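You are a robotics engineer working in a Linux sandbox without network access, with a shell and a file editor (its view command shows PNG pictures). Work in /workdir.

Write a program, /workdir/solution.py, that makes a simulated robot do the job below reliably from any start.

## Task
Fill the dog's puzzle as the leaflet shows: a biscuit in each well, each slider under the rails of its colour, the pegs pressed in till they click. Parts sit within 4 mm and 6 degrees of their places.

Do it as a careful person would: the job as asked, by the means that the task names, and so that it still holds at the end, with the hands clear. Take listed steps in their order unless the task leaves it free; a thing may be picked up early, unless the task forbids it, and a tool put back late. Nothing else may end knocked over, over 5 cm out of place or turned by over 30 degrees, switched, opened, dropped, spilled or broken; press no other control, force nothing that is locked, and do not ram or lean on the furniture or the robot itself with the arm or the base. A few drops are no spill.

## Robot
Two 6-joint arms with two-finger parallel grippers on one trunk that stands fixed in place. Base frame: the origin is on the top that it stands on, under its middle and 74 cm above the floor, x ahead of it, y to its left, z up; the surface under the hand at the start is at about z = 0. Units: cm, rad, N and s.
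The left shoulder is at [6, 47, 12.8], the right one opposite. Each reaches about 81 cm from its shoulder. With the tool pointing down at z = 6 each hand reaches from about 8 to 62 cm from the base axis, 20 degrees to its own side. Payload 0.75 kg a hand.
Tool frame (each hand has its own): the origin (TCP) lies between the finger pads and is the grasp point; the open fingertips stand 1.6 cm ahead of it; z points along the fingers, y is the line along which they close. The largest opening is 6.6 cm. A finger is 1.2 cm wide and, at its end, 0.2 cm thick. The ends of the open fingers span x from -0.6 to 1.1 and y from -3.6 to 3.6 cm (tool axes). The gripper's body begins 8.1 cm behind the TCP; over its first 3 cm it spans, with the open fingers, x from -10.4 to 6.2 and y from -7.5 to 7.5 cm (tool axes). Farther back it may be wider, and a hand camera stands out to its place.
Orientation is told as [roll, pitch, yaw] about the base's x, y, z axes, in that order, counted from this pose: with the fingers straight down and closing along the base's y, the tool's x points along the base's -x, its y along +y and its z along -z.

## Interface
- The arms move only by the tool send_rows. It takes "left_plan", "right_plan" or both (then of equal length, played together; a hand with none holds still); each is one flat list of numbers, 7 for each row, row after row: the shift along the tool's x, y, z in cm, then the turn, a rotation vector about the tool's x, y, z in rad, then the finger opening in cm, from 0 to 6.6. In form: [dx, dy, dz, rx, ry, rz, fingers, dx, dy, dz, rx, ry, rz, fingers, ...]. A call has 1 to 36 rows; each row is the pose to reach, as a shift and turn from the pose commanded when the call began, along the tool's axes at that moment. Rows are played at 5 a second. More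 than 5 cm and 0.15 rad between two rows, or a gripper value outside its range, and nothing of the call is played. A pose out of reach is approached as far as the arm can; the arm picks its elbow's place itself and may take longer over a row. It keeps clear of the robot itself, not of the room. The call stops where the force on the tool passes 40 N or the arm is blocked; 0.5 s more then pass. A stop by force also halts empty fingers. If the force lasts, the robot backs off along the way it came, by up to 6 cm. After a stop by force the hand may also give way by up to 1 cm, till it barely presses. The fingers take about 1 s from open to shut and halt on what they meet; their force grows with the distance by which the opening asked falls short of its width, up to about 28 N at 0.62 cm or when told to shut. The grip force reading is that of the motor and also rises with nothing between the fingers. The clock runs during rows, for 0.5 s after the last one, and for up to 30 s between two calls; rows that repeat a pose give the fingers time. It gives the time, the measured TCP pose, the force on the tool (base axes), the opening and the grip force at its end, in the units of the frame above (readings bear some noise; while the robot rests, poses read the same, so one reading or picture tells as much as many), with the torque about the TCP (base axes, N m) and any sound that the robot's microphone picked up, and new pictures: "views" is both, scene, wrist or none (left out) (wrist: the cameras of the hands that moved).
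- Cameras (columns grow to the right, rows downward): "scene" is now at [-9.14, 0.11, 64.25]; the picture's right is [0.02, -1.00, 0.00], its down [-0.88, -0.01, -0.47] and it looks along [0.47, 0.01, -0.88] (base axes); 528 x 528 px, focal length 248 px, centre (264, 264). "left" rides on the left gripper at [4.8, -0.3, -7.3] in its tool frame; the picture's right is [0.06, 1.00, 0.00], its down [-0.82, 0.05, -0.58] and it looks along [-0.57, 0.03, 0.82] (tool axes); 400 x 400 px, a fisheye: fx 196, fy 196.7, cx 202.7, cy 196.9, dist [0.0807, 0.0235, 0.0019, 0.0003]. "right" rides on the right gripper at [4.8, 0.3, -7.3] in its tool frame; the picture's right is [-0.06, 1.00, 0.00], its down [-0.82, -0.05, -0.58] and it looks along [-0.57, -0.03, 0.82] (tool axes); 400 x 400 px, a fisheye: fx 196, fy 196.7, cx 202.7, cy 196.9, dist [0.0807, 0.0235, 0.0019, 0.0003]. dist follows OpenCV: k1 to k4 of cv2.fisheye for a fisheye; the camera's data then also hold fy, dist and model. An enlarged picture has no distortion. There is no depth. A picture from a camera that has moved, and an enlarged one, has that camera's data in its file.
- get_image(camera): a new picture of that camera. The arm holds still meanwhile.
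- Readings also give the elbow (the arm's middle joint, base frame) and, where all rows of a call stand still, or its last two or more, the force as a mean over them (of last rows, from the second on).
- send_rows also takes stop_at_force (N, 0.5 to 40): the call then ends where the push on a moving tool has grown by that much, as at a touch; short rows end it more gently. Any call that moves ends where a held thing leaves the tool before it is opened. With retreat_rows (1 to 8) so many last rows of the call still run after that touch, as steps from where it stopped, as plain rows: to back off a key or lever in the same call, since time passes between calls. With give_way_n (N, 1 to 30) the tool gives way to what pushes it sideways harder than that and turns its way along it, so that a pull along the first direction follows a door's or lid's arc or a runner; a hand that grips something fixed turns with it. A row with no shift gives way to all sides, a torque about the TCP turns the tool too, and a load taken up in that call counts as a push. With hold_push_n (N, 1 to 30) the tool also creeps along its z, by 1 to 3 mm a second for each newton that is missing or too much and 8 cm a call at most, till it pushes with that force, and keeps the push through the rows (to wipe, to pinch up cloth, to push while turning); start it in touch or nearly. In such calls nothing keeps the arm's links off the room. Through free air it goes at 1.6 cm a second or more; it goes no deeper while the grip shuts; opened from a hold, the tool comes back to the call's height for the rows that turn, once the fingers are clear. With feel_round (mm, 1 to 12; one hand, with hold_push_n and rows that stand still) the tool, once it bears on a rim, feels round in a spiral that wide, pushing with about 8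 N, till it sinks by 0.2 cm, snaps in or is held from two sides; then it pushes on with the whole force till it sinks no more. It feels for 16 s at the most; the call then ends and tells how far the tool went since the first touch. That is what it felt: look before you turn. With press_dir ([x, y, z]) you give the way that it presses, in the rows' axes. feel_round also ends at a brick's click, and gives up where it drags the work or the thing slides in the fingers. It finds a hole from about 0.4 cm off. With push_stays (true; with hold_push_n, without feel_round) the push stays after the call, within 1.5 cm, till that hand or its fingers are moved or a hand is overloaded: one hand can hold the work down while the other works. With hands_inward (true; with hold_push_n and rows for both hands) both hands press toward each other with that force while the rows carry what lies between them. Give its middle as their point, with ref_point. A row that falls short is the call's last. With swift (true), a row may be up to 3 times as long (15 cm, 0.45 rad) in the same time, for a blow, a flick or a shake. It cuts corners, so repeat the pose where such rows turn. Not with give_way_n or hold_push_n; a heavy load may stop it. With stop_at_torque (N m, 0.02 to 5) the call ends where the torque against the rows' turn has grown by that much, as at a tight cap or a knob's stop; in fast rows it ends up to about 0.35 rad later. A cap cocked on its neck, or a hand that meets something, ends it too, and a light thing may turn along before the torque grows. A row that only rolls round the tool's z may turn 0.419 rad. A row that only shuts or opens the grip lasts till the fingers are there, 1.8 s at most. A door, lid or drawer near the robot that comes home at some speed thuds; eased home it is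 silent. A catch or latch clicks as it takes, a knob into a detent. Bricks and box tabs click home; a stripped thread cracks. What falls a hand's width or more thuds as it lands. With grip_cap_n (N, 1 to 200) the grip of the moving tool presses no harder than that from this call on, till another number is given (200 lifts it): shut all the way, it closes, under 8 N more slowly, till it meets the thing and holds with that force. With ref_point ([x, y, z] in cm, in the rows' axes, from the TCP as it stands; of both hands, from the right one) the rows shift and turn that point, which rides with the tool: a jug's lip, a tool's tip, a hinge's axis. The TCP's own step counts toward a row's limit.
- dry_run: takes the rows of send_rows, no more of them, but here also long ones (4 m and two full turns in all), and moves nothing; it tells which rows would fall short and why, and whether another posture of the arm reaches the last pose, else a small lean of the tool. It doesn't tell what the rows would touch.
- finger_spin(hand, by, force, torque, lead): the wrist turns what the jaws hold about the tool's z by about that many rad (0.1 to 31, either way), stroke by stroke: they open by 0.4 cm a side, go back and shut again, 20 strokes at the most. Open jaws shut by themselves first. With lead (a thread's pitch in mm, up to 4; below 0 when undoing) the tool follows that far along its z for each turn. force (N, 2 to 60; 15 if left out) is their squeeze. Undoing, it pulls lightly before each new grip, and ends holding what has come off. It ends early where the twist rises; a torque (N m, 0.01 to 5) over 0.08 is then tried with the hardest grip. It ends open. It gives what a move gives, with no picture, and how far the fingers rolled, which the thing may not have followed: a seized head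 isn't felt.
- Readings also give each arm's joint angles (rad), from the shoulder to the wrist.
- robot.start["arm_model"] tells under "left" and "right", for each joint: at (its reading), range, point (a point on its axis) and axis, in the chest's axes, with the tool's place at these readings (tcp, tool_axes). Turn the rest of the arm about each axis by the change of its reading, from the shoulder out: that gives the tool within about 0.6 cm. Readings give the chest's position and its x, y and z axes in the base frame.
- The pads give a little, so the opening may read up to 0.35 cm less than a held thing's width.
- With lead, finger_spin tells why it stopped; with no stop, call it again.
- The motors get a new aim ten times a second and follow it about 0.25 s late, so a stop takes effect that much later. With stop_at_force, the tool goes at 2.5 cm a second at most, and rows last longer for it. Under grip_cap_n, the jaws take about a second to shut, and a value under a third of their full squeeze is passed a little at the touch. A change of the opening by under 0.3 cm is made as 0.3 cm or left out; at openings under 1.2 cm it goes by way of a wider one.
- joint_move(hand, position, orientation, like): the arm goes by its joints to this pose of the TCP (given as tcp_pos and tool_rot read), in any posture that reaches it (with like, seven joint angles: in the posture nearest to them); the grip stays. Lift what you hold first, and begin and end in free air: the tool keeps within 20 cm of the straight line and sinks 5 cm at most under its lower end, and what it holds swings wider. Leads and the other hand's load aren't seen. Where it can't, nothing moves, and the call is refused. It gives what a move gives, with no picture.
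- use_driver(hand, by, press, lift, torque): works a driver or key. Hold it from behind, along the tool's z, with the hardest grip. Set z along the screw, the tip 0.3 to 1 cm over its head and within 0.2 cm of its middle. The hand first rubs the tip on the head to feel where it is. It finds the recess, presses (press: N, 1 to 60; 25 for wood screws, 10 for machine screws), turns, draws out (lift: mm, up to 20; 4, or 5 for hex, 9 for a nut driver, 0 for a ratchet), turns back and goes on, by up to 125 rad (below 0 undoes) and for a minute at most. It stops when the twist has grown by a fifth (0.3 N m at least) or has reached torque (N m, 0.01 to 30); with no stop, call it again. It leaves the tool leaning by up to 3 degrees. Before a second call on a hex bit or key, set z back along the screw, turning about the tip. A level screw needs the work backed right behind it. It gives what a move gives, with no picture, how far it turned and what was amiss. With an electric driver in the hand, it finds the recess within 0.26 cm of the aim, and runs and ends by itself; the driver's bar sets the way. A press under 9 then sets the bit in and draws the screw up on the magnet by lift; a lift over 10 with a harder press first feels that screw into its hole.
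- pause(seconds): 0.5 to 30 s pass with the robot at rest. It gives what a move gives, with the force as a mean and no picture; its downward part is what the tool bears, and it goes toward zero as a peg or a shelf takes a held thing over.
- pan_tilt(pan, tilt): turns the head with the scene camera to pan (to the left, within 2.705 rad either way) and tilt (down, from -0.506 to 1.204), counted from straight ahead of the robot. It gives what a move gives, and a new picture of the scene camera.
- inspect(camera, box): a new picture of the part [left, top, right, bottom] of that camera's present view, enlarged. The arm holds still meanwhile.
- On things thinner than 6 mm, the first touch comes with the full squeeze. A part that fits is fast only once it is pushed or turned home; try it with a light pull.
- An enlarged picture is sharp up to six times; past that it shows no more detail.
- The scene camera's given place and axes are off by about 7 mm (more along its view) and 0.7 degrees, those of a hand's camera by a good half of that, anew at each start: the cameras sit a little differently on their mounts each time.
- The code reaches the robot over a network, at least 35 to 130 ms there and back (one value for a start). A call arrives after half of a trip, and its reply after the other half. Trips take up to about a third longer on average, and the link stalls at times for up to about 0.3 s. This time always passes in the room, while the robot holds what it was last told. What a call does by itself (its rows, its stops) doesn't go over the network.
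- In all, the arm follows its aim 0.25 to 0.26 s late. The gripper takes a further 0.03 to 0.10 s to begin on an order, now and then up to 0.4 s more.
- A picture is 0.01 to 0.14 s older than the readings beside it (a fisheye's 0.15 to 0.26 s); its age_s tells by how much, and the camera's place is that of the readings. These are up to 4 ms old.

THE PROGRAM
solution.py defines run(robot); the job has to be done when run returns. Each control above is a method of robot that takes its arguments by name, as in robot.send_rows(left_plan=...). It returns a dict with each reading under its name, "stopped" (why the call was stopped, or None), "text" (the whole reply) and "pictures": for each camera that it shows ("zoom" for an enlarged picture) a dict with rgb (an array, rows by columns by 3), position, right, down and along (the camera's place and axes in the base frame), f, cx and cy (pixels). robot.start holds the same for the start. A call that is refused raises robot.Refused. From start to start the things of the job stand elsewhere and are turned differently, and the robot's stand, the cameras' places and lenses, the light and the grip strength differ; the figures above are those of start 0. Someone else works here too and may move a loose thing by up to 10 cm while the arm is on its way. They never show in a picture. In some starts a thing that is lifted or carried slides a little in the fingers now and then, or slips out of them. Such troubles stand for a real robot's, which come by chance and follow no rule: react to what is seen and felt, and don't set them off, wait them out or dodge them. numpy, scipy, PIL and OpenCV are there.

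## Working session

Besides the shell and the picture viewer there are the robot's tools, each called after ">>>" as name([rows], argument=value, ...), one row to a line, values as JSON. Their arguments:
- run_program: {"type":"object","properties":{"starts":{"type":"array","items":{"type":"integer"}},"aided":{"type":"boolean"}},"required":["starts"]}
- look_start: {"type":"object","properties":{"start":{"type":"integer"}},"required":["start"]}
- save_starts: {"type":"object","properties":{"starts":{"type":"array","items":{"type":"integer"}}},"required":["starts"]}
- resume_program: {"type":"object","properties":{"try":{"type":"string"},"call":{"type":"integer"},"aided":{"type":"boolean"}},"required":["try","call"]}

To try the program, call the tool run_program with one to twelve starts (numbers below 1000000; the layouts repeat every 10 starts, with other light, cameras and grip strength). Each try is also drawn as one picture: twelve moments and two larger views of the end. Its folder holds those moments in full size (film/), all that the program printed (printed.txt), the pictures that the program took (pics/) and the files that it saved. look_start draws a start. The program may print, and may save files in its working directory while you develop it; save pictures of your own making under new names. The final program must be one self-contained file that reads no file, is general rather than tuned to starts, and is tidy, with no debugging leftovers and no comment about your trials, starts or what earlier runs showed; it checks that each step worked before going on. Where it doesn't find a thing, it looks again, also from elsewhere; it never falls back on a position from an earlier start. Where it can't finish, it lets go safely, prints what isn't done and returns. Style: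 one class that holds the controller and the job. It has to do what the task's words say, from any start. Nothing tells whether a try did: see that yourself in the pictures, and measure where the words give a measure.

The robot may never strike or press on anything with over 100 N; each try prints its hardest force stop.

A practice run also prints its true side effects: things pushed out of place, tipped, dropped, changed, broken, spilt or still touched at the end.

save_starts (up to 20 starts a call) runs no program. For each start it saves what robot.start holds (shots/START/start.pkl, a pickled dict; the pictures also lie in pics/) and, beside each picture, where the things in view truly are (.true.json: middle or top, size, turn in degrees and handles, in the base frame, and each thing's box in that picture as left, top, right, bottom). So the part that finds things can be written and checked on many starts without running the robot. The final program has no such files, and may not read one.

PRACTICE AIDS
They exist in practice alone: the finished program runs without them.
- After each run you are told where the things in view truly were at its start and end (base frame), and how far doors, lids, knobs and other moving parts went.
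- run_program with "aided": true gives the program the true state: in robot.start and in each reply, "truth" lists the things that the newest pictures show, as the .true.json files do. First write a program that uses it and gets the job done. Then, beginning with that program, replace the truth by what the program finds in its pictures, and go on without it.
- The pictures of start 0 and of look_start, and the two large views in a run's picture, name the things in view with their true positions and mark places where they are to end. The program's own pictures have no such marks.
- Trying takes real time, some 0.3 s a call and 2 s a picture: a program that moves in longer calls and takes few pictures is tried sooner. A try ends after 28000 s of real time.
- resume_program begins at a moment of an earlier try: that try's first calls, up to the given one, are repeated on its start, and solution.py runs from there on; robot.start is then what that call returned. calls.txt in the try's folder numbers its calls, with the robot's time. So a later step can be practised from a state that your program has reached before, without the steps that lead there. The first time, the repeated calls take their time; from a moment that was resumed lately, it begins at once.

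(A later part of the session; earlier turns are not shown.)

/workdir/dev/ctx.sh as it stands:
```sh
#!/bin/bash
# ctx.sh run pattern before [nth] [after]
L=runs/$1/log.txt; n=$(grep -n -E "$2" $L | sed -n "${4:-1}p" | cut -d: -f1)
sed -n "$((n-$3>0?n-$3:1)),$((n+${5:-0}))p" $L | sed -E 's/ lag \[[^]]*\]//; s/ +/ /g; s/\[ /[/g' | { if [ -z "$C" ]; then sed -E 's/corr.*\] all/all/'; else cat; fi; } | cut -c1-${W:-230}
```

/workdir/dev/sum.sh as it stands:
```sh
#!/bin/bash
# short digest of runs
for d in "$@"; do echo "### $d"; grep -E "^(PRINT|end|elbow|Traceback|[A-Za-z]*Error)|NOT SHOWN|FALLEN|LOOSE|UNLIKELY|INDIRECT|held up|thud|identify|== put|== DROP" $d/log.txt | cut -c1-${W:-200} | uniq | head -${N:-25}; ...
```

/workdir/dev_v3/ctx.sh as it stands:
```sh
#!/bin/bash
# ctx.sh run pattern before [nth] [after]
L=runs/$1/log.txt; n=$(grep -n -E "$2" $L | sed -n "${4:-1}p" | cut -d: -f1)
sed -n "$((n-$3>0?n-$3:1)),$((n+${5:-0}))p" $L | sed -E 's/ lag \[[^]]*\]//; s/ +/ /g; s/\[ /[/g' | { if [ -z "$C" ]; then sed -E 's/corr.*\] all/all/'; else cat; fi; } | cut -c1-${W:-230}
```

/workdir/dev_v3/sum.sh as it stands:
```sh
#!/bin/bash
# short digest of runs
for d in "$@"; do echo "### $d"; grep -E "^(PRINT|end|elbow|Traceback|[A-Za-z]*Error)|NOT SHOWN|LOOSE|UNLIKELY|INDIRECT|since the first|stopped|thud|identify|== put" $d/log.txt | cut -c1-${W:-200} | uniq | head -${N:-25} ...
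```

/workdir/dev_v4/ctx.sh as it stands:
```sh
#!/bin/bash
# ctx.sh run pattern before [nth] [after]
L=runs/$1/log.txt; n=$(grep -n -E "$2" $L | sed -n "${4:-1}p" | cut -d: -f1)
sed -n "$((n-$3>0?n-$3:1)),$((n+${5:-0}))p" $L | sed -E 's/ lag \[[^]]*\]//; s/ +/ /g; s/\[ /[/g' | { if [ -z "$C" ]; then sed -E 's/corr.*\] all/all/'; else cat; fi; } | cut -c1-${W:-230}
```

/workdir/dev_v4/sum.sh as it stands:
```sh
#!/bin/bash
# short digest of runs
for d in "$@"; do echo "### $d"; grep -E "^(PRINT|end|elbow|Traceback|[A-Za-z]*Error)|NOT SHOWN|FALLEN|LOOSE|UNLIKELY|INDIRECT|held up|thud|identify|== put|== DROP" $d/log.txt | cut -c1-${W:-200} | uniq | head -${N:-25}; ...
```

>>> run_program(starts=[53,21,25,0,4,8,2,7], aided=true)

```text
start 53: the program ran to its end; ended at 739 s after 562 calls; force stops 0; side effects: none; picture: runs/025_start53/film.png
truly, at the start (base frame, cm): dog puzzle board middle [15.8, -1.0, 1.7], turned -88.0 degrees; bone biscuit middle [15.6, -20.2, 1.6], turned 5.0 degrees; red slider middle [15.0, 21.9, 2.4], turned -90.0 degrees; bone biscuit middle [15.6, -25.1, 1.6], turned -5.0 degrees; yellow slider middle [15.0, 31.5, 2.4], turned -90.0 degrees; bone biscuit middle [15.6, -30.0, 1.6], turned 5.0 degrees; blue slider middle [24.0, 21.9, 2.4], turned -90.0 degrees; bone biscuit middle [15.7, -34.9, 1.6], turned -5.0 degrees; green slider middle [24.0, 31.5, 2.4], turned -90.0 degrees; locking peg middle [23.4, -23.4, 3.5], turned -90.0 degrees; locking peg middle [23.4, -31.4, 3.5], turned -90.0 degrees; locking peg middle [29.9, -23.4, 3.5], turned -90.0 degrees; locking peg middle [29.9, -31.4, 3.5], turned -90.0 degrees; leaflet middle [45.2, -37.5, 13.3], turned -90.0 degrees; biscuit board middle [22.4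, -27.4, 1.1], turned -90.0 degrees; slider board middle [19.5, 26.7, 0.5], turned -90.0 degrees
truly, at the end (base frame, cm): dog puzzle board middle [15.8, -0.5, 1.7], turned -88.0 degrees; red slider middle [19.7, 3.2, 3.9], turned -88.0 degrees; yellow slider middle [20.0, -4.0, 3.9], turned 92.0 degrees; blue slider middle [11.7, 3.0, 3.9], turned -88.0 degrees; green slider middle [12.0, -4.2, 3.9], turned -88.0 degrees; locking peg middle [19.6, 7.3, 3.3], turned -52.0 degrees; locking peg middle [20.0, -8.1, 3.3], turned -40.0 degrees; locking peg middle [11.6, 7.1, 3.3], turned -72.0 degrees; locking peg middle [12.1, -8.4, 3.3], turned -94.0 degrees; leaflet middle [45.2, -37.5, 13.3], turned -90.0 degrees; biscuit board middle [22.3, -27.5, 1.1], turned -90.0 degrees; slider board middle [19.5, 26.7, 0.5], turned -90.0 degrees
The puzzle is filled.

start 21: the program ran to its end; ended at 966 s after 652 calls; force stops 0; side effects: none; picture: runs/025_start21/film.png
truly, at the start (base frame, cm): dog puzzle board middle [20.7, 0.8, 1.7], turned -85.0 degrees; bone biscuit middle [19.1, -19.6, 1.6], turned 5.0 degrees; red slider middle [20.0, 21.9, 2.4], turned -90.0 degrees; bone biscuit middle [19.1, -24.5, 1.6], turned -5.0 degrees; yellow slider middle [20.0, 31.5, 2.4], turned -90.0 degrees; bone biscuit middle [19.1, -29.4, 1.6], turned 5.0 degrees; blue slider middle [29.0, 21.9, 2.4], turned -90.0 degrees; bone biscuit middle [19.2, -34.3, 1.6], turned -5.0 degrees; green slider middle [29.0, 31.5, 2.4], turned -90.0 degrees; locking peg middle [26.9, -22.9, 3.5], turned -90.0 degrees; locking peg middle [27.0, -30.9, 3.5], turned -90.0 degrees; locking peg middle [33.4, -22.8, 3.5], turned -90.0 degrees; locking peg middle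 [33.5, -30.8, 3.5], turned -90.0 degrees; leaflet middle [51.1, -39.6, 13.3], turned -93.0 degrees; biscuit board middle [25.9, -26.9, 1.1], turned -90.0 degrees; slider board middle [24.5, 26.7, 0.5], turned -90.0 degrees
truly, at the end (base frame, cm): dog puzzle board middle [20.8, 1.0, 1.7], turned -84.0 degrees; red slider middle [24.4, 5.0, 3.9], turned -84.0 degrees; yellow slider middle [25.2, -2.2, 3.9], turned -84.0 degrees; blue slider middle [16.4, 4.2, 3.9], turned -84.0 degrees; green slider middle [17.2, -3.0, 3.9], turned -84.0 degrees; locking peg middle [24.0, 9.1, 3.3], turned 18.0 degrees; locking peg middle [25.5, -6.3, 3.3], turned -31.0 degrees; locking peg middle [16.0, 8.3, 3.3], turned 130.0 degrees; locking peg middle [17.6, -7.0, 3.3], turned -24.0 degrees; leaflet middle [51.1, -39.6, 13.3], turned -93.0 degrees; biscuit board middle [25.9, -26.9, 1.1], turned -90.0 degrees; slider board middle [24.5, 26.7, 0.5], turned -90.0 degrees
The puzzle is filled.

start 25: the program ran to its end; ended at 660 s after 446 calls; force stops 0; side effects: none; picture: runs/025_start25/film.png
truly, at the start (base frame, cm): dog puzzle board middle [20.0, 0.3, 1.7], turned -88.0 degrees; bone biscuit middle [21.0, -20.2, 1.6], turned 0.0 degrees; red slider middle [18.4, 23.1, 2.4], turned -97.0 degrees; bone biscuit middle [20.6, -25.1, 1.6], turned -10.0 degrees; yellow slider middle [19.6, 32.6, 2.4], turned -97.0 degrees; bone biscuit middle [20.2, -30.0, 1.6], turned 0.0 degrees; blue slider middle [27.3, 22.0, 2.4], turned -97.0 degrees; bone biscuit middle [19.8, -34.9, 1.6], turned -10.0 degrees; green slider middle [28.5, 31.5, 2.4], turned -97.0 degrees; locking peg middle [28.5, -24.2, 3.5], turned -95.0 degrees; locking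 peg middle [27.9, -32.1, 3.5], turned -95.0 degrees; locking peg middle [35.0, -24.7, 3.5], turned -95.0 degrees; locking peg middle [34.3, -32.7, 3.5], turned -95.0 degrees; biscuit board middle [27.2, -28.1, 1.1], turned -95.0 degrees; slider board middle [23.5, 27.3, 0.5], turned -97.0 degrees; leaflet middle [55.4, -39.1, 13.3], turned -87.0 degrees
truly, at the end (base frame, cm): dog puzzle board middle [19.9, 0.6, 1.7], turned -88.0 degrees; red slider middle [23.8, 4.3, 3.9], turned -88.0 degrees; yellow slider middle [24.0, -2.9, 3.9], turned -88.0 degrees; blue slider middle [15.9, 4.0, 3.9], turned -88.0 degrees; green slider middle [16.1, -3.2, 3.9], turned -88.0 degrees; locking peg middle [23.7, 8.3, 3.3], turned -50.0 degrees; locking peg middle [24.2, -7.0, 3.3], turned -37.0 degrees; locking peg middle [15.7, 8.2, 3.3], turned -93.0 degrees; locking peg middle [16.2, -7.3, 3.3], turned -30.0 degrees; biscuit board middle [27.1, -28.1, 1.1], turned -95.0 degrees; slider board middle [23.5, 27.3, 0.5], turned -97.0 degrees; leaflet middle [55.4, -39.1, 13.3], turned -87.0 degrees
The puzzle is filled.

start 0: the program ran to its end; ended at 1025 s after 657 calls; force stops 0; side effects: none; picture: runs/025_start0/film.png
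truly, at the start (base frame, cm): dog puzzle board middle [20.5, -0.9, 1.7], turned -84.0 degrees; bone biscuit middle [19.9, -19.9, 1.6], turned 1.0 degrees; red slider middle [20.0, 21.9, 2.4], turned -90.0 degrees; bone biscuit middle [19.6, -24.8, 1.6], turned -9.0 degrees; yellow slider middle [20.0, 31.5, 2.4], turned -90.0 degrees; bone biscuit middle [19.2, -29.7, 1.6], turned 1.0 degrees; blue slider middle [29.0, 21.9, 2.4], turned -90.0 degrees; bone biscuit middle [18.9, -34.6, 1.6], turned -9.0 degrees; green slider middle [29.0, 31.5, 2.4], turned -90.0 degrees; locking peg middle [27.4, -23.7, 3.5], turned -94.0 degrees; locking peg middle [26.9, -31.7, 3.5], turned -94.0 degrees; locking peg middle [33.9, -24.2, 3.5], turned -94.0 degrees; locking peg middle [33.4, -32.2, 3.5], turned -94.0 degrees; slider board middle [24.5, 26.7, 0.5], turned -90.0 degrees; leaflet middle [49.4, -38.9, 13.3], turned -89.0 degrees; biscuit board middle [26.2, -27.7, 1.1], turned -94.0 degrees
truly, at the end (base frame, cm): dog puzzle board middle [20.2, -0.6, 1.7], turned -85.0 degrees; red slider middle [23.8, 3.3, 3.9], turned -85.0 degrees; yellow slider middle [24.5, -3.9, 3.9], turned -85.0 degrees; blue slider middle [15.9, 2.6, 3.9], turned -85.0 degrees; green slider middle [16.6, -4.6, 3.9], turned -85.0 degrees; locking peg middle [23.5, 7.4, 3.3], turned -162.0 degrees; locking peg middle [15.5, 6.7, 3.3], turned -34.0 degrees; locking peg middle [16.9, -8.7, 3.3], turned 153.0 degrees; locking peg middle [24.8, -8.0, 3.3], turned 2.0 degrees; leaflet middle [49.4, -38.9, 13.3], turned -89.0 degrees; biscuit board middle [26.2, -27.7, 1.1], turned -94.0 degrees; slider board middle [24.5, 26.7, 0.5], turned -90.0 degrees
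The puzzle is filled.

start 4: the program ran to its end; ended at 778 s after 527 calls; force stops 0; side effects: none; picture: runs/025_start4/film.png
truly, at the start (base frame, cm): dog puzzle board middle [25.3, -0.1, 1.7], turned -95.0 degrees; bone biscuit middle [21.3, -20.1, 1.6], turned -1.0 degrees; red slider middle [20.0, 21.9, 2.4], turned -90.0 degrees; bone biscuit middle [20.7, -25.0, 1.6], turned -11.0 degrees; yellow slider middle [20.0, 31.5, 2.4], turned -90.0 degrees; bone biscuit middle [20.2, -29.9, 1.6], turned -1.0 degrees; blue slider middle [29.0, 21.9, 2.4], turned -90.0 degrees; bone biscuit middle [19.7, -34.7, 1.6], turned -11.0 degrees; green slider middle [29.0, 31.5, 2.4], turned -90.0 degrees; locking peg middle [28.7, -24.2, 3.5], turned -96.0 degrees; locking peg middle [27.8, -32.2, 3.5], turned -96.0 degrees; locking peg middle [35.1, -24.9, 3.5], turned -96.0 degrees; locking peg middle [34.3, -32.9, 3.5], turned -96.0 degrees; slider board middle [24.5, 26.7, 0.5], turned -90.0 degrees; biscuit board middle [27.2, -28.1, 1.1], turned -96.0 degrees; leaflet middle [52.9, -39.1, 13.3], turned -97.0 degrees
truly, at the end (base frame, cm): dog puzzle board middle [25.1, 0.7, 1.7], turned -95.0 degrees; red slider middle [29.4, 4.0, 3.9], turned -95.0 degrees; yellow slider middle [28.7, -3.2, 3.9], turned -95.0 degrees; blue slider middle [21.5, 4.7, 3.9], turned -95.0 degrees; green slider middle [20.8, -2.5, 3.9], turned -95.0 degrees; locking peg middle [29.7, 8.1, 3.3], turned -61.0 degrees; locking peg middle [50.1, -9.0, 1.2], turned -165.0 degrees; locking peg middle [21.8, 8.8, 3.3], turned -47.0 degrees; locking peg middle [28.4, -7.3, 3.3], turned -38.0 degrees; biscuit board middle [27.2, -28.2, 1.1], turned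 -96.0 degrees; leaflet middle [52.9, -39.1, 13.3], turned -97.0 degrees; slider board middle [24.5, 26.7, 0.5], turned -90.0 degrees
Not done: 0 of the biscuits.
Not done: 0 of the sliders.
Not done: 1 of the pegs.

start 8: the program ran to its end; ended at 881 s after 579 calls; force stops 0; side effects: none; picture: runs/025_start8/film.png
truly, at the start (base frame, cm): dog puzzle board middle [21.5, 0.3, 1.7], turned -96.0 degrees; bone biscuit middle [18.5, -20.5, 1.6], turned 8.0 degrees; red slider middle [19.1, 22.9, 2.4], turned -94.0 degrees; bone biscuit middle [18.7, -25.4, 1.6], turned -2.0 degrees; yellow slider middle [19.8, 32.4, 2.4], turned -94.0 degrees; bone biscuit middle [18.9, -30.3, 1.6], turned 8.0 degrees; blue slider middle [28.1, 22.2, 2.4], turned -94.0 degrees; bone biscuit middle [19.1, -35.2, 1.6], turned -2.0 degrees; green slider middle [28.8, 31.8, 2.4], turned -94.0 degrees; locking peg middle [26.4, -23.4, 3.5], turned -87.0 degrees; locking peg middle [26.8, -31.4, 3.5], turned -87.0 degrees; locking peg middle [32.9, -23.2, 3.5], turned -87.0 degrees; locking peg middle [33.3, -31.1, 3.5], turned -87.0 degrees; leaflet middle [51.8, -37.9, 13.3], turned -84.0 degrees; biscuit board middle [25.6, -27.5, 1.1], turned -87.0 degrees; slider board middle [23.9, 27.3, 0.5], turned -94.0 degrees
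truly, at the end (base frame, cm): dog puzzle board middle [21.3, 0.7, 1.7], turned -95.0 degrees; red slider middle [25.6, 3.9, 3.9], turned -95.0 degrees; yellow slider middle [24.9, -3.3, 3.9], turned -95.0 degrees; blue slider middle [17.6, 4.6, 3.9], turned -95.0 degrees; green slider middle [17.0, -2.5, 3.9], turned -95.0 degrees; locking peg middle [26.0, 8.0, 3.3], turned 147.0 degrees; locking peg middle [24.5, -7.4, 3.3], turned -38.0 degrees; locking peg middle [18.0, 8.7, 3.3], turned -42.0 degrees; locking peg middle [16.6, -6.7, 3.3], turned -33.0 degrees; leaflet middle [51.8, -37.9, 13.3], turned -84.0 degrees; biscuit board middle [25.4, -27.5, 1.1], turned -88.0 degrees; slider board middle [23.9, 27.3, 0.5], turned -94.0 degrees
The puzzle is filled.

start 2: the program ran to its end; ended at 855 s after 559 calls; force stops 0; side effects: none; picture: runs/025_start2/film.png
truly, at the start (base frame, cm): dog puzzle board middle [25.5, 0.5, 1.7], turned -96.0 degrees; bone biscuit middle [20.1, -19.9, 1.6], turned -2.0 degrees; red slider middle [20.0, 21.9, 2.4], turned -90.0 degrees; bone biscuit middle [19.5, -24.7, 1.6], turned -12.0 degrees; yellow slider middle [20.0, 31.5, 2.4], turned -90.0 degrees; bone biscuit middle [19.0, -29.6, 1.6], turned -2.0 degrees; blue slider middle [29.0, 21.9, 2.4], turned -90.0 degrees; bone biscuit middle [18.4, -34.5, 1.6], turned -12.0 degrees; green slider middle [29.0, 31.5, 2.4], turned -90.0 degrees; locking peg middle [27.5, -24.0, 3.5], turned -97.0 degrees; locking peg middle [26.5, -32.0, 3.5], turned -97.0 degrees; locking peg middle [33.9, -24.8, 3.5], turned -97.0 degrees; locking peg middle [33.0, -32.7, 3.5], turned -97.0 degrees; biscuit board middle [26.0, -27.9, 1.1], turned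 -97.0 degrees; slider board middle [24.5, 26.7, 0.5], turned -90.0 degrees; leaflet middle [52.8, -39.2, 13.3], turned -88.0 degrees
truly, at the end (base frame, cm): dog puzzle board middle [25.3, 0.8, 1.7], turned -95.0 degrees; red slider middle [29.7, 4.0, 3.9], turned -95.0 degrees; yellow slider middle [29.0, -3.2, 3.9], turned -95.0 degrees; blue slider middle [21.7, 4.8, 3.9], turned -95.0 degrees; green slider middle [21.0, -2.4, 3.9], turned -95.0 degrees; locking peg middle [39.3, -7.4, 1.2], turned 32.0 degrees; locking peg middle [22.1, 8.9, 3.4], turned -50.0 degrees; locking peg middle [30.0, 8.1, 3.3], turned -53.0 degrees; locking peg middle [28.6, -7.3, 3.3], turned -42.0 degrees; biscuit board middle [26.0, -27.9, 1.1], turned -97.0 degrees; leaflet middle [52.8, -39.2, 13.3], turned -88.0 degrees; slider board middle [24.5, 26.7, 0.5], turned -90.0 degrees
Not done: 0 of the biscuits.
Not done: 0 of the sliders.
Not done: 1 of the pegs.

start 7: the program ran to its end; ended at 821 s after 535 calls; force stops 0; side effects: none; picture: runs/025_start7/film.png
truly, at the start (base frame, cm): dog puzzle board middle [25.2, 1.7, 1.7], turned -90.0 degrees; bone biscuit middle [20.7, -18.9, 1.6], turned 0.0 degrees; red slider middle [20.0, 21.9, 2.4], turned -90.0 degrees; bone biscuit middle [20.3, -23.7, 1.6], turned -10.0 degrees; yellow slider middle [20.0, 31.5, 2.4], turned -90.0 degrees; bone biscuit middle [19.8, -28.6, 1.6], turned 0.0 degrees; blue slider middle [29.0, 21.9, 2.4], turned -90.0 degrees; bone biscuit middle [19.4, -33.5, 1.6], turned -10.0 degrees; green slider middle [29.0, 31.5, 2.4], turned -90.0 degrees; locking peg middle [28.2, -22.8, 3.5], turned -95.0 degrees; locking peg middle [27.4, -30.8, 3.5],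 turned -95.0 degrees; locking peg middle [34.6, -23.4, 3.5], turned -95.0 degrees; locking peg middle [33.9, -31.4, 3.5], turned -95.0 degrees; biscuit board middle [26.8, -26.7, 1.1], turned -95.0 degrees; leaflet middle [51.4, -39.6, 13.3], turned -93.0 degrees; slider board middle [24.5, 26.7, 0.5], turned -90.0 degrees
truly, at the end (base frame, cm): dog puzzle board middle [25.2, 1.7, 1.7], turned -90.0 degrees; red slider middle [29.2, 5.4, 3.9], turned -90.0 degrees; yellow slider middle [29.2, -1.8, 3.9], turned -90.0 degrees; blue slider middle [21.2, 5.3, 3.9], turned -90.0 degrees; green slider middle [21.2, -1.9, 3.9], turned -90.0 degrees; locking peg middle [29.1, 9.5, 3.3], turned -53.0 degrees; locking peg middle [29.2, -6.0, 3.3], turned -42.0 degrees; locking peg middle [21.2, 9.5, 3.3], turned -124.0 degrees; locking peg middle [21.2, -6.0, 3.3], turned 101.0 degrees; leaflet middle [51.4, -39.6, 13.3], turned -93.0 degrees; biscuit board middle [26.8, -27.0, 1.1], turned -95.0 degrees; slider board middle [24.5, 26.7, 0.5], turned -90.0 degrees
The puzzle is filled.
```

```bash
cd /workdir; W=170 N=40 dev/sum.sh runs/025_start4 runs/025_start2 | grep -v thud
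```

```text
### runs/025_start4
== DROP biscuit #98 at [-4.1  -3.48  6.97]
PRINT Trouble: the biscuit slipped out of the fingers
  FALLEN in well [-4.  -3.6  0.7] yaw 0.0 lean [0. 0.]
== DROP slider #130 at [-2.65 12.06  7.05]
PRINT Trouble: the slider slipped out of the fingers
  UNLIKELY slider
== DROP slider #206 at [ 6.27 17.4   9.83]
PRINT Trouble: the slider slipped out of the fingers
  identify slider 0.89 at [11.06 14.    2.84] yaw -41.2 lean [29.9 32.8] TOPPLED [ 0.52  0.57 -0.63] | est-true [-0.12  0.07  0.3 ] z [-1.6, 4.9] tyaw -43 tilt 131
== pick slider t=308.8 #216 INDIRECT z-axis [-0.25 -0.23 -0.94] y-axis [-0.68  0.73  0.  ] open 6.58 room 1.58
== put down
  identify slider 0.96 at [-19.99  20.51   0.12] yaw 77.9 lean [-0.5 -7.9] | est-true [-0.03 -0.23  0.1 ] z [0.0, 3.0] tyaw 78 tilt 0
  UNLIKELY slider
== DROP peg #372 at [  7.08 -17.29   8.31]
PRINT Trouble: the peg slipped out of the fingers
PRINT Trouble: the right arm can't take the peg as it lies
PRINT Trouble: no loose peg is to be seen
Traceback (most recent call last):
LookupError: no loose peg is to be seen
PRINT Trouble: the right arm can't take the peg as it lies
PRINT Trouble: no loose peg is to be seen
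Traceback (most recent call last):
LookupError: no loose peg is to be seen
PRINT Not done: 0 of the biscuits.
PRINT Not done: 0 of the sliders.
PRINT Not done: 1 of the pegs.
end 527 calls 169 pictures 777.6 s; real 913 cpu 67
snaps 3 wall 61.25
### runs/025_start2
== DROP biscuit #26 at [ 1.91 -3.15  8.47]
PRINT Trouble: the biscuit slipped out of the fingers
  FALLEN in well [ 4.  -3.6  0.7] yaw 0.0 lean [0. 0.]
  identify biscuit 0.25 at [ 4.  -3.6  0.7] yaw 0.0 lean [0. 0.] | est-true [ 2.27 -0.46 -2.76] z [3.5, 4.8] tyaw -31 tilt 0
PRINT Trouble: the biscuit isn't where it was seen
  FALLEN in well [ 4.  -3.6  0.7] yaw 0.0 lean [0. 0.]
  identify biscuit 0.27 at [ 4.  -3.6  0.7] yaw 0.0 lean [0. 0.] | est-true [ 2.27 -0.46 -2.76] z [3.5, 4.8] tyaw -31 tilt 0
PRINT Trouble: the biscuit isn't where it was seen
  FALLEN in well [ 4.  -3.6  0.7] yaw 0.0 lean [0. 0.]
  identify biscuit 0.84 at [ 1.89 -3.14  3.28] yaw -30.7 lean [-3.  1.] | est-true [ 0.12  0.01 -0.18] z [3.5, 4.8] tyaw -31 tilt 0
== DROP biscuit #102 at [  0.71 -19.79   9.63]
PRINT Trouble: the biscuit slipped out of the fingers
== DROP slider #191 at [ 0.11 17.64  7.2 ]
PRINT Trouble: the slider slipped out of the fingers
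== DROP slider #237 at [ 0.84 12.55  7.72]
PRINT Trouble: the slider slipped out of the fingers
== DROP peg #364 at [ 7.91 -8.91 10.67]
PRINT Trouble: the peg slipped out of the fingers
PRINT Trouble: the right arm can't take the peg as it lies
PRINT Trouble: no loose peg is to be seen
Traceback (most recent call last):
LookupError: no loose peg is to be seen
PRINT Trouble: the right arm can't take the peg as it lies
PRINT Trouble: no loose peg is to be seen
Traceback (most recent call last):
LookupError: no loose peg is to be seen
PRINT Not done: 0 of the biscuits.
PRINT Not done: 0 of the sliders.
PRINT Not done: 1 of the pegs.
end 559 calls 175 pictures 855.4 s; real 1024 cpu 89
snaps 3 wall 62.0
```

```bash
cd /workdir && for r in 53 21 25 0 8 7; do echo "## $r"; grep -E "^PRINT|== DROP|held up" runs/025_start$r/log.txt | cut -c1-90 | sed 's/PRINT Trouble: the //; s/== DROP/D/; s/ #.*//; s/ slipped out of the fingers/ slip/' | tr '\n' ';'; echo; done
```

```text
## 53
D biscuit;biscuit slip;D biscuit;biscuit slip;slider isn't where it was;D slider;slider slip;D peg;peg slip;D peg;peg slip;PRINT The puzzle is filled.;
## 21
D biscuit;biscuit slip;D biscuit;biscuit slip;D slider;slider slip;D slider;slider slip;fingers didn't get the slider;slider isn't where it was;fingers didn't get the slider;PRINT Trouble: no loose slider is to be seen;D peg;peg slip;D peg;peg slip;PRINT The puzzle is filled.;
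## 25
D biscuit;biscuit slip;D biscuit;biscuit slip;D slider;slider slip;D slider;slider slip;D peg;peg slip;D peg;peg slip;PRINT The puzzle is filled.;
## 0
D biscuit;biscuit slip;D biscuit;biscuit slip;D slider;slider slip;D slider;slider slip;fingers didn't get the slider;fingers didn't get the slider;fingers didn't get the slider;fingers didn't get the slider;PRINT Trouble: no loose slider is to be seen;fingers didn't get the slider;fingers didn't get the slider;fingers didn't get the slider;D peg;peg slip;D peg;peg slip;PRINT The puzzle is filled.;
## 8
D biscuit;biscuit slip;fingers didn't get the biscuit;PRINT Trouble: a part is caught in the puzzle;left arm was held up: stopped in row 3 (left hand): the held thing left;biscuit isn't where it was;D biscuit;biscuit slip;D slider;slider slip;D peg;peg slip;D peg;peg slip;PRINT The puzzle is filled.;
## 7
D biscuit;biscuit slip;D biscuit;biscuit slip;D slider;slider slip;D slider;slider slip;D peg;peg slip;D peg;peg slip;PRINT The puzzle is filled.;
```

```bash
cd /workdir && W=200 dev/ctx.sh 025_start2 "can't take" 4 1 16; echo; W=200 dev/ctx.sh 025_start4 "can't take" 4 1 2; echo;  grep -n -E "== pick slider|identify|didn't get|survey|== put|grip \[ *0\. " runs/025_start0/log.txt | sed -E 's/ +/ /g' | cut -c1-190 | sed -n 14,52p
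```

```text
 command #368 moved [0. -0.01 -0.03] in 0.8s F [-1. 0. -0.]
survey 79 #371 board [25.49 1.84] -5.9 wall 62.0 seated 8 p [4.4 -32.7 0.9] | p [11. -24.8 0.9] | p [10.9 -32.8 0.9] | p [13.1 -5.1 0.9] lying
 move #372 r to [14.89 -6.97 10. ] off [0.03 -0.05 -0.58] [0.2 0.3 -0.2] F [-3. -7. -0.]
look 80 #373 right all 0.89/93 brd 0.91 | peg 0.93 at [13.05 -5.11 0.82] yaw 43.1 lean [38.8 -41.4] TOPPLED [0.68 -0.72 0.13] | est-true [0.01 -0.1 -0.03] z [-1.0, 3.4] tyaw -52 tilt 82
PRINT Trouble: the right arm can't take the peg as it lies
 move #374 r to [8.93 -40.77 23.96] off [0.16 0.12 -0.05] [-0.1 0.1 0.5] F [4. 1. 2.]
 command #375 moved [-0.03 -0.11 -0.02] in 0.8s F [1. -0. 1.]
survey 81 #378 board [25.49 1.84] -5.9 wall 62.0 seated 8 p [4.4 -32.7 0.9] | p [11. -24.8 0.9] | p [10.9 -32.8 0.9] | p [13.1 -5.1 0.9] lying
 move #379 r to [14.89 -6.97 12. ] off [0.02 -0.1 -0.08] [-0.1 0.2 -0. ] F [-5. -5. -2.]
look 82 #380 right all 0.90/85 brd 0.91 | peg 0.95 at [13.01 -5.05 0.83] yaw 42.7 lean [38.4 -41.7] TOPPLED [0.67 -0.73 0.14] | est-true [-0.04 -0.06 -0.01] z [-1.0, 3.4] tyaw -52 tilt 82
PRINT Trouble: the right arm can't take the peg as it lies
 move #381 r to [8.96 -40.76 23.95] off [0.16 -0.25 0.22] [0.1 -0.2 -0.2] F [4. 1. 2.]
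 command #382 moved [-0.18 0.2 -0.23] in 0.8s F [1. 1. 2.]
survey 83 #385 board [25.49 1.84] -5.9 wall 62.0 seated 8 p [4.4 -32.7 0.9] | p [11.1 -24.8 0.9] | p [10.9 -32.8 0.9] | p [13.1 -5.1 0.9] lying
 move #386 r to [14.89 -6.97 14. ] off [-0.09 0.12 -0.03] [0. -0.2 -0.1] F [-4. -6. -1.]
look 84 #387 right all 0.78/153 brd 0.79 | peg 0.92 at [13.04 -5.11 0.75] yaw 42.7 lean [38.5 -41.8] TOPPLED [0.67 -0.73 0.13] | est-true [-0.01 -0.12 -0.12] z [-1.0, 3.4] tyaw -52 tilt 82
PRINT Trouble: the right arm can't take the peg as it lies
 move #388 r to [8.95 -40.77 23.94] off [-0.15 0.05 -0.15] [0.1 0.2 0.6] F [4. 2. 2.]
 command #389 moved [0.01 -0.03 -0.08] in 0.9s F [-2. -0. -1.]
survey 87 #398 board [25.49 1.84] -5.9 wall 62.0 seated 8 p [4.4 -32.7 0.9] | p [11. -24.8 0.9] | p [10.9 -32.8 0.9]
 move #399 r to [11.05 -24.81 10. ] off [-0.23 -0.2 -0.16] [-0.3 0.6 -0.2] F [0. -1. 1.]

 command #376 moved [-0.03 0. -0.03] in 0.8s F [1. 1. 2.]
survey 81 #379 board [25.57 0.82] -5.0 wall 61.25 seated 10 p [12.1 -32.9 0.9] | p [26.6 -10. 0.9] lying
 move #380 r to [26.24 -7.49 10. ] off [-0.16 -0.04 -0.38] [-0.3 0.3 -0.1] F [-5. -4. -1.]
look 82 #381 right all 0.00/0 brd 0.00 | peg 0.95 at [26.26 -10. 0.91] yaw 8.9 lean [-8.8 56.1] TOPPLED [-0.15 0.98 0.13] | est-true [0.11 0.04 0.04] z [-1.0, 3.4] tyaw -70 tilt 82
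PRINT Trouble: the right arm can't take the peg as it lies
 move #382 r to [8.88 -40.52 24.14] off [-0.09 -0.08 0.1 ] [-0.1 -0.2 -0. ] F [3. 1. 2.]
 command #383 moved [-0.01 0.01 -0.03] in 0.7s F [-1. 0. 2.]

153: grip [ 0. 200.] -> 2.07 28.3
164: grip [ 0. 10.] -> 2.11 8.9
175:== pick slider t=301.1 #197 direct z-axis [ 0. -0.34 -0.94] y-axis [1. 0. 0.] open 4.20 room 3.21
180: grip [ 0. 200.] -> 2.07 28.7
187:survey 47 #212 board [20.3 -0.89] 6.1 wall 61.0 seated 6 s1 [ 4. -9.8 2.4] | s3 [12. 31.3 0.9] | p [ 3.4 -31.3 0.9] | p [ 4.7 -23.4 0.9] | p [ 9.8 -32.4 0.9] | p [ 11.2 -24.5 0.9]
190:== pick slider t=338.5 #215 direct z-axis [-0. 0. -1.] y-axis [-0.99 -0.11 0. ] open 4.20 room 0.54
195: grip [ 0. 200.] -> 2.07 28.0
199: grip [ 0. 10.] -> 2.11 7.1
212:== pick slider t=369.3 #237 direct z-axis [-0. -0.26 -0.97] y-axis [ 1. -0. -0.] open 4.20 room 10.87
217: grip [ 0. 200.] -> 2.07 27.8
224:survey 56 #252 board [20.22 -0.92] 5.7 wall 61.0 seated 7 s3 [18.4 22. 0. ] | p [ 3.7 -31.2 0.9] | p [ 4.9 -23.3 0.9] | p [ 10.1 -32.3 0.9] | p [ 11.4 -24.4 0.9]
227:== pick slider t=404.3 #255 direct z-axis [-0.05 -0.25 -0.97] y-axis [ 0.98 -0.18 0. ] open 4.20 room 8.24
232: grip [ 0. 200.] -> 3.34 27.6
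233:PRINT Trouble: the fingers didn't get the slider
237:survey 59 #267 board [20.22 -0.92] 5.7 wall 61.0 seated 7 s3 [18.1 22.4 0. ] | p [ 3.6 -31.2 0.9] | p [ 4.9 -23.3 0.9] | p [ 10.1 -32.3 0.9] | p [ 11.4 -24.4 0.9]
240:== pick slider t=427.2 #270 direct z-axis [-0.01 -0.26 -0.97] y-axis [ 1. -0.04 0. ] open 4.20 room 8.12
245: grip [ 0. 200.] -> 3.37 28.4
246:PRINT Trouble: the fingers didn't get the slider
250:survey 62 #281 board [20.22 -0.92] 5.7 wall 61.0 seated 7 s3 [18.5 22.6 0. ] | p [ 3.7 -31.2 0.9] | p [ 4.9 -23.3 0.9] | p [ 10.1 -32.3 0.9] | p [ 11.4 -24.4 0.9]
253:== pick slider t=449.5 #284 direct z-axis [ 0.01 -0.34 -0.94] y-axis [ 1. 0.03 -0. ] open 4.20 room 8.44
258: grip [ 0. 200.] -> 3.34 28.0
259:PRINT Trouble: the fingers didn't get the slider
263:survey 65 #296 board [20.22 -0.92] 5.7 wall 61.0 seated 7 s3 [18.5 22.8 0. ] | p [ 3.7 -31.2 0.9] | p [ 4.9 -23.3 0.9] | p [ 10.1 -32.3 0.9] | p [ 11.4 -24.4 0.9]
266:== pick slider t=471.1 #299 direct z-axis [ 0.02 -0.26 -0.97] y-axis [1. 0.08 0. ] open 4.20 room 8.13
271: grip [ 0. 200.] -> 3.39 28.4
272:PRINT Trouble: the fingers didn't get the slider
276:survey 70 #316 board [20.22 -0.92] 5.7 wall 61.0 seated 7 p [ 3.7 -31.2 0.9] | p [ 5. -23.3 0.9] | p [ 10.1 -32.3 0.9] | p [ 11.4 -24.4 0.9]
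316:survey 81 #343 board [20.22 -0.92] 5.7 wall 61.0 seated 7 s3 [18.4 23. 0. ] | p [ 3.6 -31.2 0.9] | p [ 4.9 -23.3 0.9] | p [ 10.1 -32.3 0.9] | p [ 11.4 -24.4 0.9]
319:== pick slider t=543.6 #346 direct z-axis [ 0.04 -0.42 -0.91] y-axis [ 0.99 0.1 -0. ] open 4.20 room 8.43
324: grip [ 0. 200.] -> 3.41 28.4
325:PRINT Trouble: the fingers didn't get the slider
329:survey 84 #357 board [20.22 -0.92] 5.7 wall 61.25 seated 7 s3 [18.5 23.1 0. ] | p [ 3.7 -31.2 0.9] | p [ 4.9 -23.3 0.9] | p [ 10.1 -32.3 0.9] | p [ 11.4 -24.4 0.9]
332:== pick slider t=565.2 #360 direct z-axis [ 0.03 -0.26 -0.97] y-axis [ 0.99 0.12 -0. ] open 4.20 room 8.37
337: grip [ 0. 200.] -> 3.32 27.6
338:PRINT Trouble: the fingers didn't get the slider
342:survey 87 #371 board [20.22 -0.92] 5.7 wall 61.0 seated 7 s3 [18.5 23.2 0. ] | p [ 3.7 -31.2 0.9] | p [ 5. -23.3 0.9] | p [ 10.1 -32.3 0.9] | p [ 11.4 -24.4 0.9]
345:== pick slider t=587.9 #374 direct z-axis [-0.02 0.26 -0.97] y-axis [-1. -0.09 -0. ] open 4.20 room 5.04
350: grip [ 0. 200.] -> 3.41 27.9
351:PRINT Trouble: the fingers didn't get the slider
```

```bash
cd /workdir && sed -n '225,233p' runs/025_start0/log.txt | sed -E 's/ lag \[[^]]*\]//; s/ +/ /g' | cut -c1-230; python - <<'EOF'
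import cv2,numpy as np
a=[cv2.imread(f'/workdir/runs/025_start0/look0{k}.jpg') for k in (57,58)]
cv2.imwrite('/tmp/a.jpg',np.hstack(a))
EOF
```

```text
 move #253 l to [18.39 22.05 10. ] off [ 0.02 0.01 -0.31] [ 0.1 0.6 -0.1] F [-4. 3. -1.]
look 57 #254 left corr [0. 0. 0.] [0. 0. 0.] all 0.34/5 brd 0.34 | slider 0.80 at [17.54 22.05 0.29] yaw -15.8 lean [0.1 0.9] | est-true [-0.55 0.15 -0.21] z [0.0, 4.1] tyaw -16 tilt 12
== pick slider t=404.3 #255 direct z-axis [-0.05 -0.25 -0.97] y-axis [ 0.98 -0.18 0. ] open 4.20 room 8.24
 move #256 l to [17.53 22.03 5.13] off [ 0.09 0.05 -0.07] [ 0.2 -0.1 0.2] F [ 1. -1. 2.]
look 58 #257 left corr [0. 0. 0.] [0. 0. 0.] all 0.37/45 brd 0.37 | slider 0.84 at [17.49 21.74 0.42] yaw -15.7 lean [1.5 2.2] | est-true [-0.56 -0.13 -0.08] z [0.0, 4.1] tyaw -16 tilt 12
 settle 2 left [-0.02 0.08 0.05] [-0.4 0.8 -0.3]
 move #260 l to [17.55 21.78 3.26] off [ 0.01 -0.05 0.04] [-0. -0.4 -0.3] F [ 2. -1. 3.]
 grip [ 0. 200.] -> 3.34 27.6
PRINT Trouble: the fingers didn't get the slider
```

View /tmp/a.jpg

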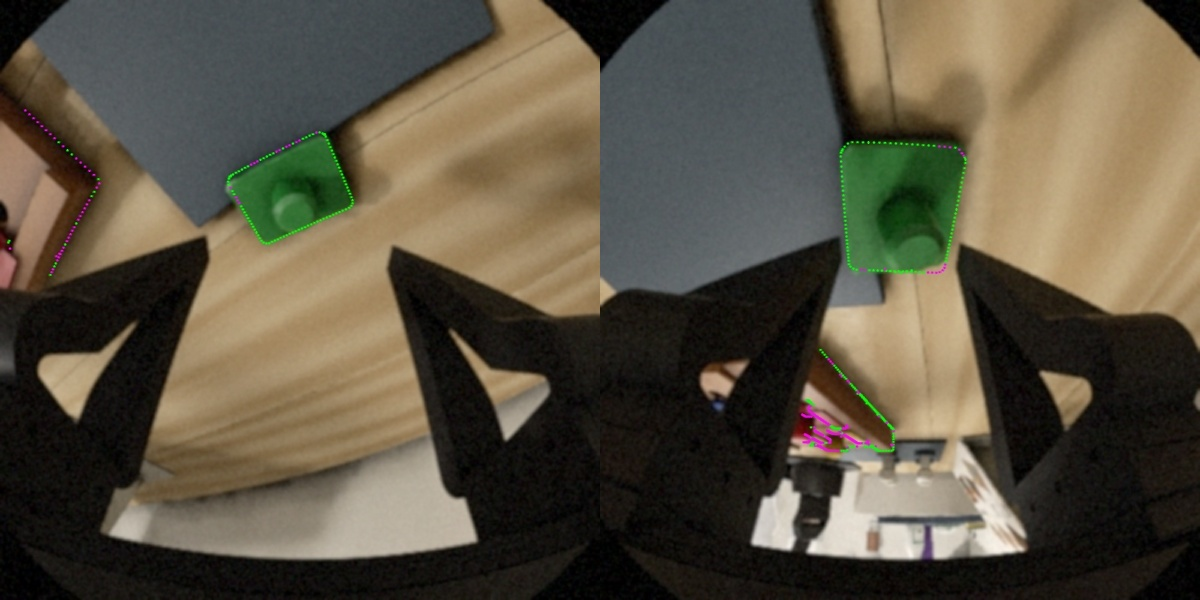

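```bash
cd /workdir && n=$(grep -n "didn't get the slider" runs/025_start21/log.txt | head -1 | cut -d: -f1); sed -n "$((n-10)),$((n+130))p" runs/025_start21/log.txt | grep -E "== pick|identify|PRINT|\| slider|grip \[ *0\. " | sed -E 's/corr.*brd//; s/ +/ /g' | cut -c1-200 | head -24; echo;  n=$(grep -n "didn't get the biscuit" runs/025_start8/log.txt | head -1 | cut -d: -f1); sed -n "$((n-12)),$((n+75))p" runs/025_start8/log.txt | grep -E "== pick|identify|PRINT|\| biscuit|grip \[ *0\. " | sed -E 's/corr.*brd//; s/ +/ /g' | cut -c1-200 | head -28
```

```text
look 63 #280 right 0.73 | slider 0.32 at [ 4.73 -2.01 4.69] yaw -6.9 lean [-49.4 6. ] TOPPLED [-0.86 0.1 -0.5 ] | est-true [-0.6 1.79 0.05] z [2.4, 5.4] tyaw 0 tilt 0
 identify slider 0.57 at [ 5.01 -3.62 2.61] yaw 1.1 lean [-10.6 -2.9] | est-true [ 0.69 -0.05 0.18] z [2.4, 5.4] tyaw 0 tilt 0
== pick slider t=420.6 #281 direct z-axis [-0. 0. -1.] y-axis [-0.99 -0.12 0. ] open 4.20 room 0.27
look 64 #283 right 0.68 | slider 0.89 at [ 4.02 -3.62 2.4 ] yaw 0.0 lean [0. 0.] | est-true [-0.02 0.02 0. ] z [2.4, 5.4] tyaw 0 tilt 0
 grip [ 0. 200.] -> 1.1 32.9
PRINT Trouble: the fingers didn't get the slider
look 68 #302 right 0.69 | slider 0.00 at [ 2.77 -5.41 2.41] yaw 6.0 lean [0. 0.] | est-true [-1.27 -1.77 0.01] z [2.4, 5.4] tyaw 0 tilt 0
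 identify slider 0.78 at [ 1.27 -5.27 5.44] yaw 5.6 lean [41.6 4.2] TOPPLED [ 0.73 0.07 -0.68] | est-true [ 1.5 0.05 -1.08] z [3.0, 8.0] tyaw 7 tilt 33
== pick slider t=450.8 #303 INDIRECT z-axis [-0.34 -0.07 -0.94] y-axis [-0.19 0.98 0. ] open 6.60 room 0.92
look 69 #305 right 0.72 | slider 0.00 at [ 1.28 -5.27 5.44] yaw 5.6 lean [41.6 4.2] TOPPLED [ 0.73 0.07 -0.68] | est-true [ 1.51 0.06 -1.08] z [3.0, 8.0] tyaw 7 tilt 33
PRINT Trouble: the slider isn't where it was
look 73 #318 right 0.73 | slider 0.00 at [ 2.79 -5.41 2.41] yaw 6.6 lean [0. 0.] | est-true [-1.26 -1.76 0.01] z [2.4, 5.4] tyaw 0 tilt 0
 identify slider 0.89 at [ 1.68 -5.02 3.89] yaw 9.0 lean [-27. -5.5] | est-true [ 0.12 0.06 -0.29] z [3.0, 8.0] tyaw 7 tilt 33
== pick slider t=468.6 #319 direct z-axis [-0. 0. -1.] y-axis [-0.97 -0.25 0. ] open 4.20 room 1.36
look 74 #321 right 0.81 | slider 0.88 at [ 1.73 -5.05 4.08] yaw 8.2 lean [-28.3 -5.5] | est-true [ 0.13 0.03 -0.12] z [3.0, 8.0] tyaw 7 tilt 33
 grip [ 0. 200.] -> 2.64 33.5
PRINT Trouble: the fingers didn't get the slider
look 78 #340 right 0.75 | slider 0.00 at [ 2.71 -5.27 2.41] yaw 5.2 lean [0. 0.] | est-true [-1.33 -1.62 0.01] z [2.4, 5.4] tyaw 0 tilt 0
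 identify slider 0.88 at [ 1.69 -5.03 4.01] yaw 8.4 lean [-30. -8.3] | est-true [ 0.04 -0.13 -0.23] z [3.0, 8.0] tyaw 7 tilt 33
== pick slider t=494.1 #341 direct z-axis [-0.04 0.17 -0.98] y-axis [-0.97 -0.26 0. ] open 4.20 room 1.18
look 79 #343 right 0.75 | slider 0.77 at [ 1.72 -4.91 4.15] yaw 5.9 lean [-30.4 -5.5] | est-true [ 0.05 0.07 -0.09] z [3.0, 8.0] tyaw 7 tilt 33
 grip [ 0. 200.] -> 2.03 32.8
look 82 #358 right 0.79 | slider 0.98 at [ -3.97 -10.19 2.4 ] yaw 0.3 lean [0. 0.] | est-true [ 0.11 -0.06 0. ] z [2.4, 5.4] tyaw 1 tilt 0
 grip [ 0. 10.] -> 2.1 9.0

look 9 #41 left 0.70 | biscuit 0.75 at [3.77 2.99 0.7 ] yaw 3.9 lean [0. 0.] | est-true [ 0.16 -0.01 -0.86] z [0.7, 3.8] tyaw -1 tilt 27
== pick biscuit t=67.5 #42 direct z-axis [-0. -0. -1.] y-axis [ 1. -0.03 0. ] open 1.61 room -0.23
look 10 #44 left 0.79 | biscuit 0.78 at [3.69 2.96 0.7 ] yaw 1.0 lean [0. 0.] | est-true [ 0.08 -0.03 -0.86] z [0.7, 3.8] tyaw -1 tilt 27
 grip [0. 6.] -> 1.64 6.5
PRINT Trouble: the fingers didn't get the biscuit
look 12 #56 left 0.66 | biscuit 0.78 at [3.88 2.97 0.7 ] yaw 9.0 lean [0. 0.] | est-true [ 0.26 0.07 -0.86] z [0.7, 3.8] tyaw 3 tilt 27
== pick biscuit t=101.0 #57 direct z-axis [ 0. -0. -1.] y-axis [1. 0.06 0. ] open 1.61 room 0.06
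look 13 #59 left 0.79 | biscuit 0.77 at [3.75 2.92 0.7 ] yaw 3.8 lean [0. 0.] | est-true [ 0.13 0.03 -0.86] z [0.7, 3.8] tyaw 3 tilt 27
 grip [0. 6.] -> 1.16 6.7
PRINT Trouble: a part is caught in the puzzle
look 15 #75 left 0.68 | biscuit 0.79 at [3.95 3. 0.7 ] yaw 8.0 lean [0. 0.] | est-true [ 0.19 0.06 -0.86] z [0.7, 3.8] tyaw 3 tilt 27
== pick biscuit t=131.8 #78 direct z-axis [ 0. -0. -1.] y-axis [1. 0.05 0. ] open 1.61 room 0.13
look 16 #80 left 0.81 | biscuit 0.67 at [3.79 2.9 0.7 ] yaw 4.9 lean [0. 0.] | est-true [ 0.04 -0.04 -0.86] z [0.7, 3.8] tyaw 3 tilt 27
PRINT Trouble: the left arm was held up: stopped in row 3 (left hand): the held thing left the tool; the commanded pose is now the measured one
look 18 #92 left 0.68 | biscuit 0.89 at [3.8 2.94 0.7 ] yaw 4.7 lean [0. 0.] | est-true [ 0.04 0.1 -0.96] z [0.7, 3.8] tyaw 3 tilt 27
== pick biscuit t=156.8 #94 direct z-axis [ 0. 0.17 -0.98] y-axis [ 1. -0.01 0. ] open 1.61 room -0.14
look 19 #96 left 0.75 | biscuit 0.23 at [3.8 2.94 0.7 ] yaw 4.7 lean [0. 0.] | est-true [ 0.03 0.1 -0.96] z [0.7, 3.8] tyaw 3 tilt 27
PRINT Trouble: the biscuit isn't where it was
look 21 #103 left 0.70 | biscuit 0.67 at [3.93 2.98 0.7 ] yaw 6.2 lean [0. 0.] | est-true [ 0.16 0.14 -0.96] z [0.7, 3.8] tyaw 3 tilt 27
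== pick biscuit t=182.7 #106 direct z-axis [-0. 0.09 -1. ] y-axis [-1. -0.02 0. ] open 1.61 room 0.15
look 22 #108 left 0.71 | biscuit 0.47 at [3.7 2.88 0.7 ] yaw -0.4 lean [0. 0.] | est-true [-0.07 0.04 -0.96] z [0.7, 3.8] tyaw 3 tilt 27
 grip [0. 6.] -> 1.16 5.5
```

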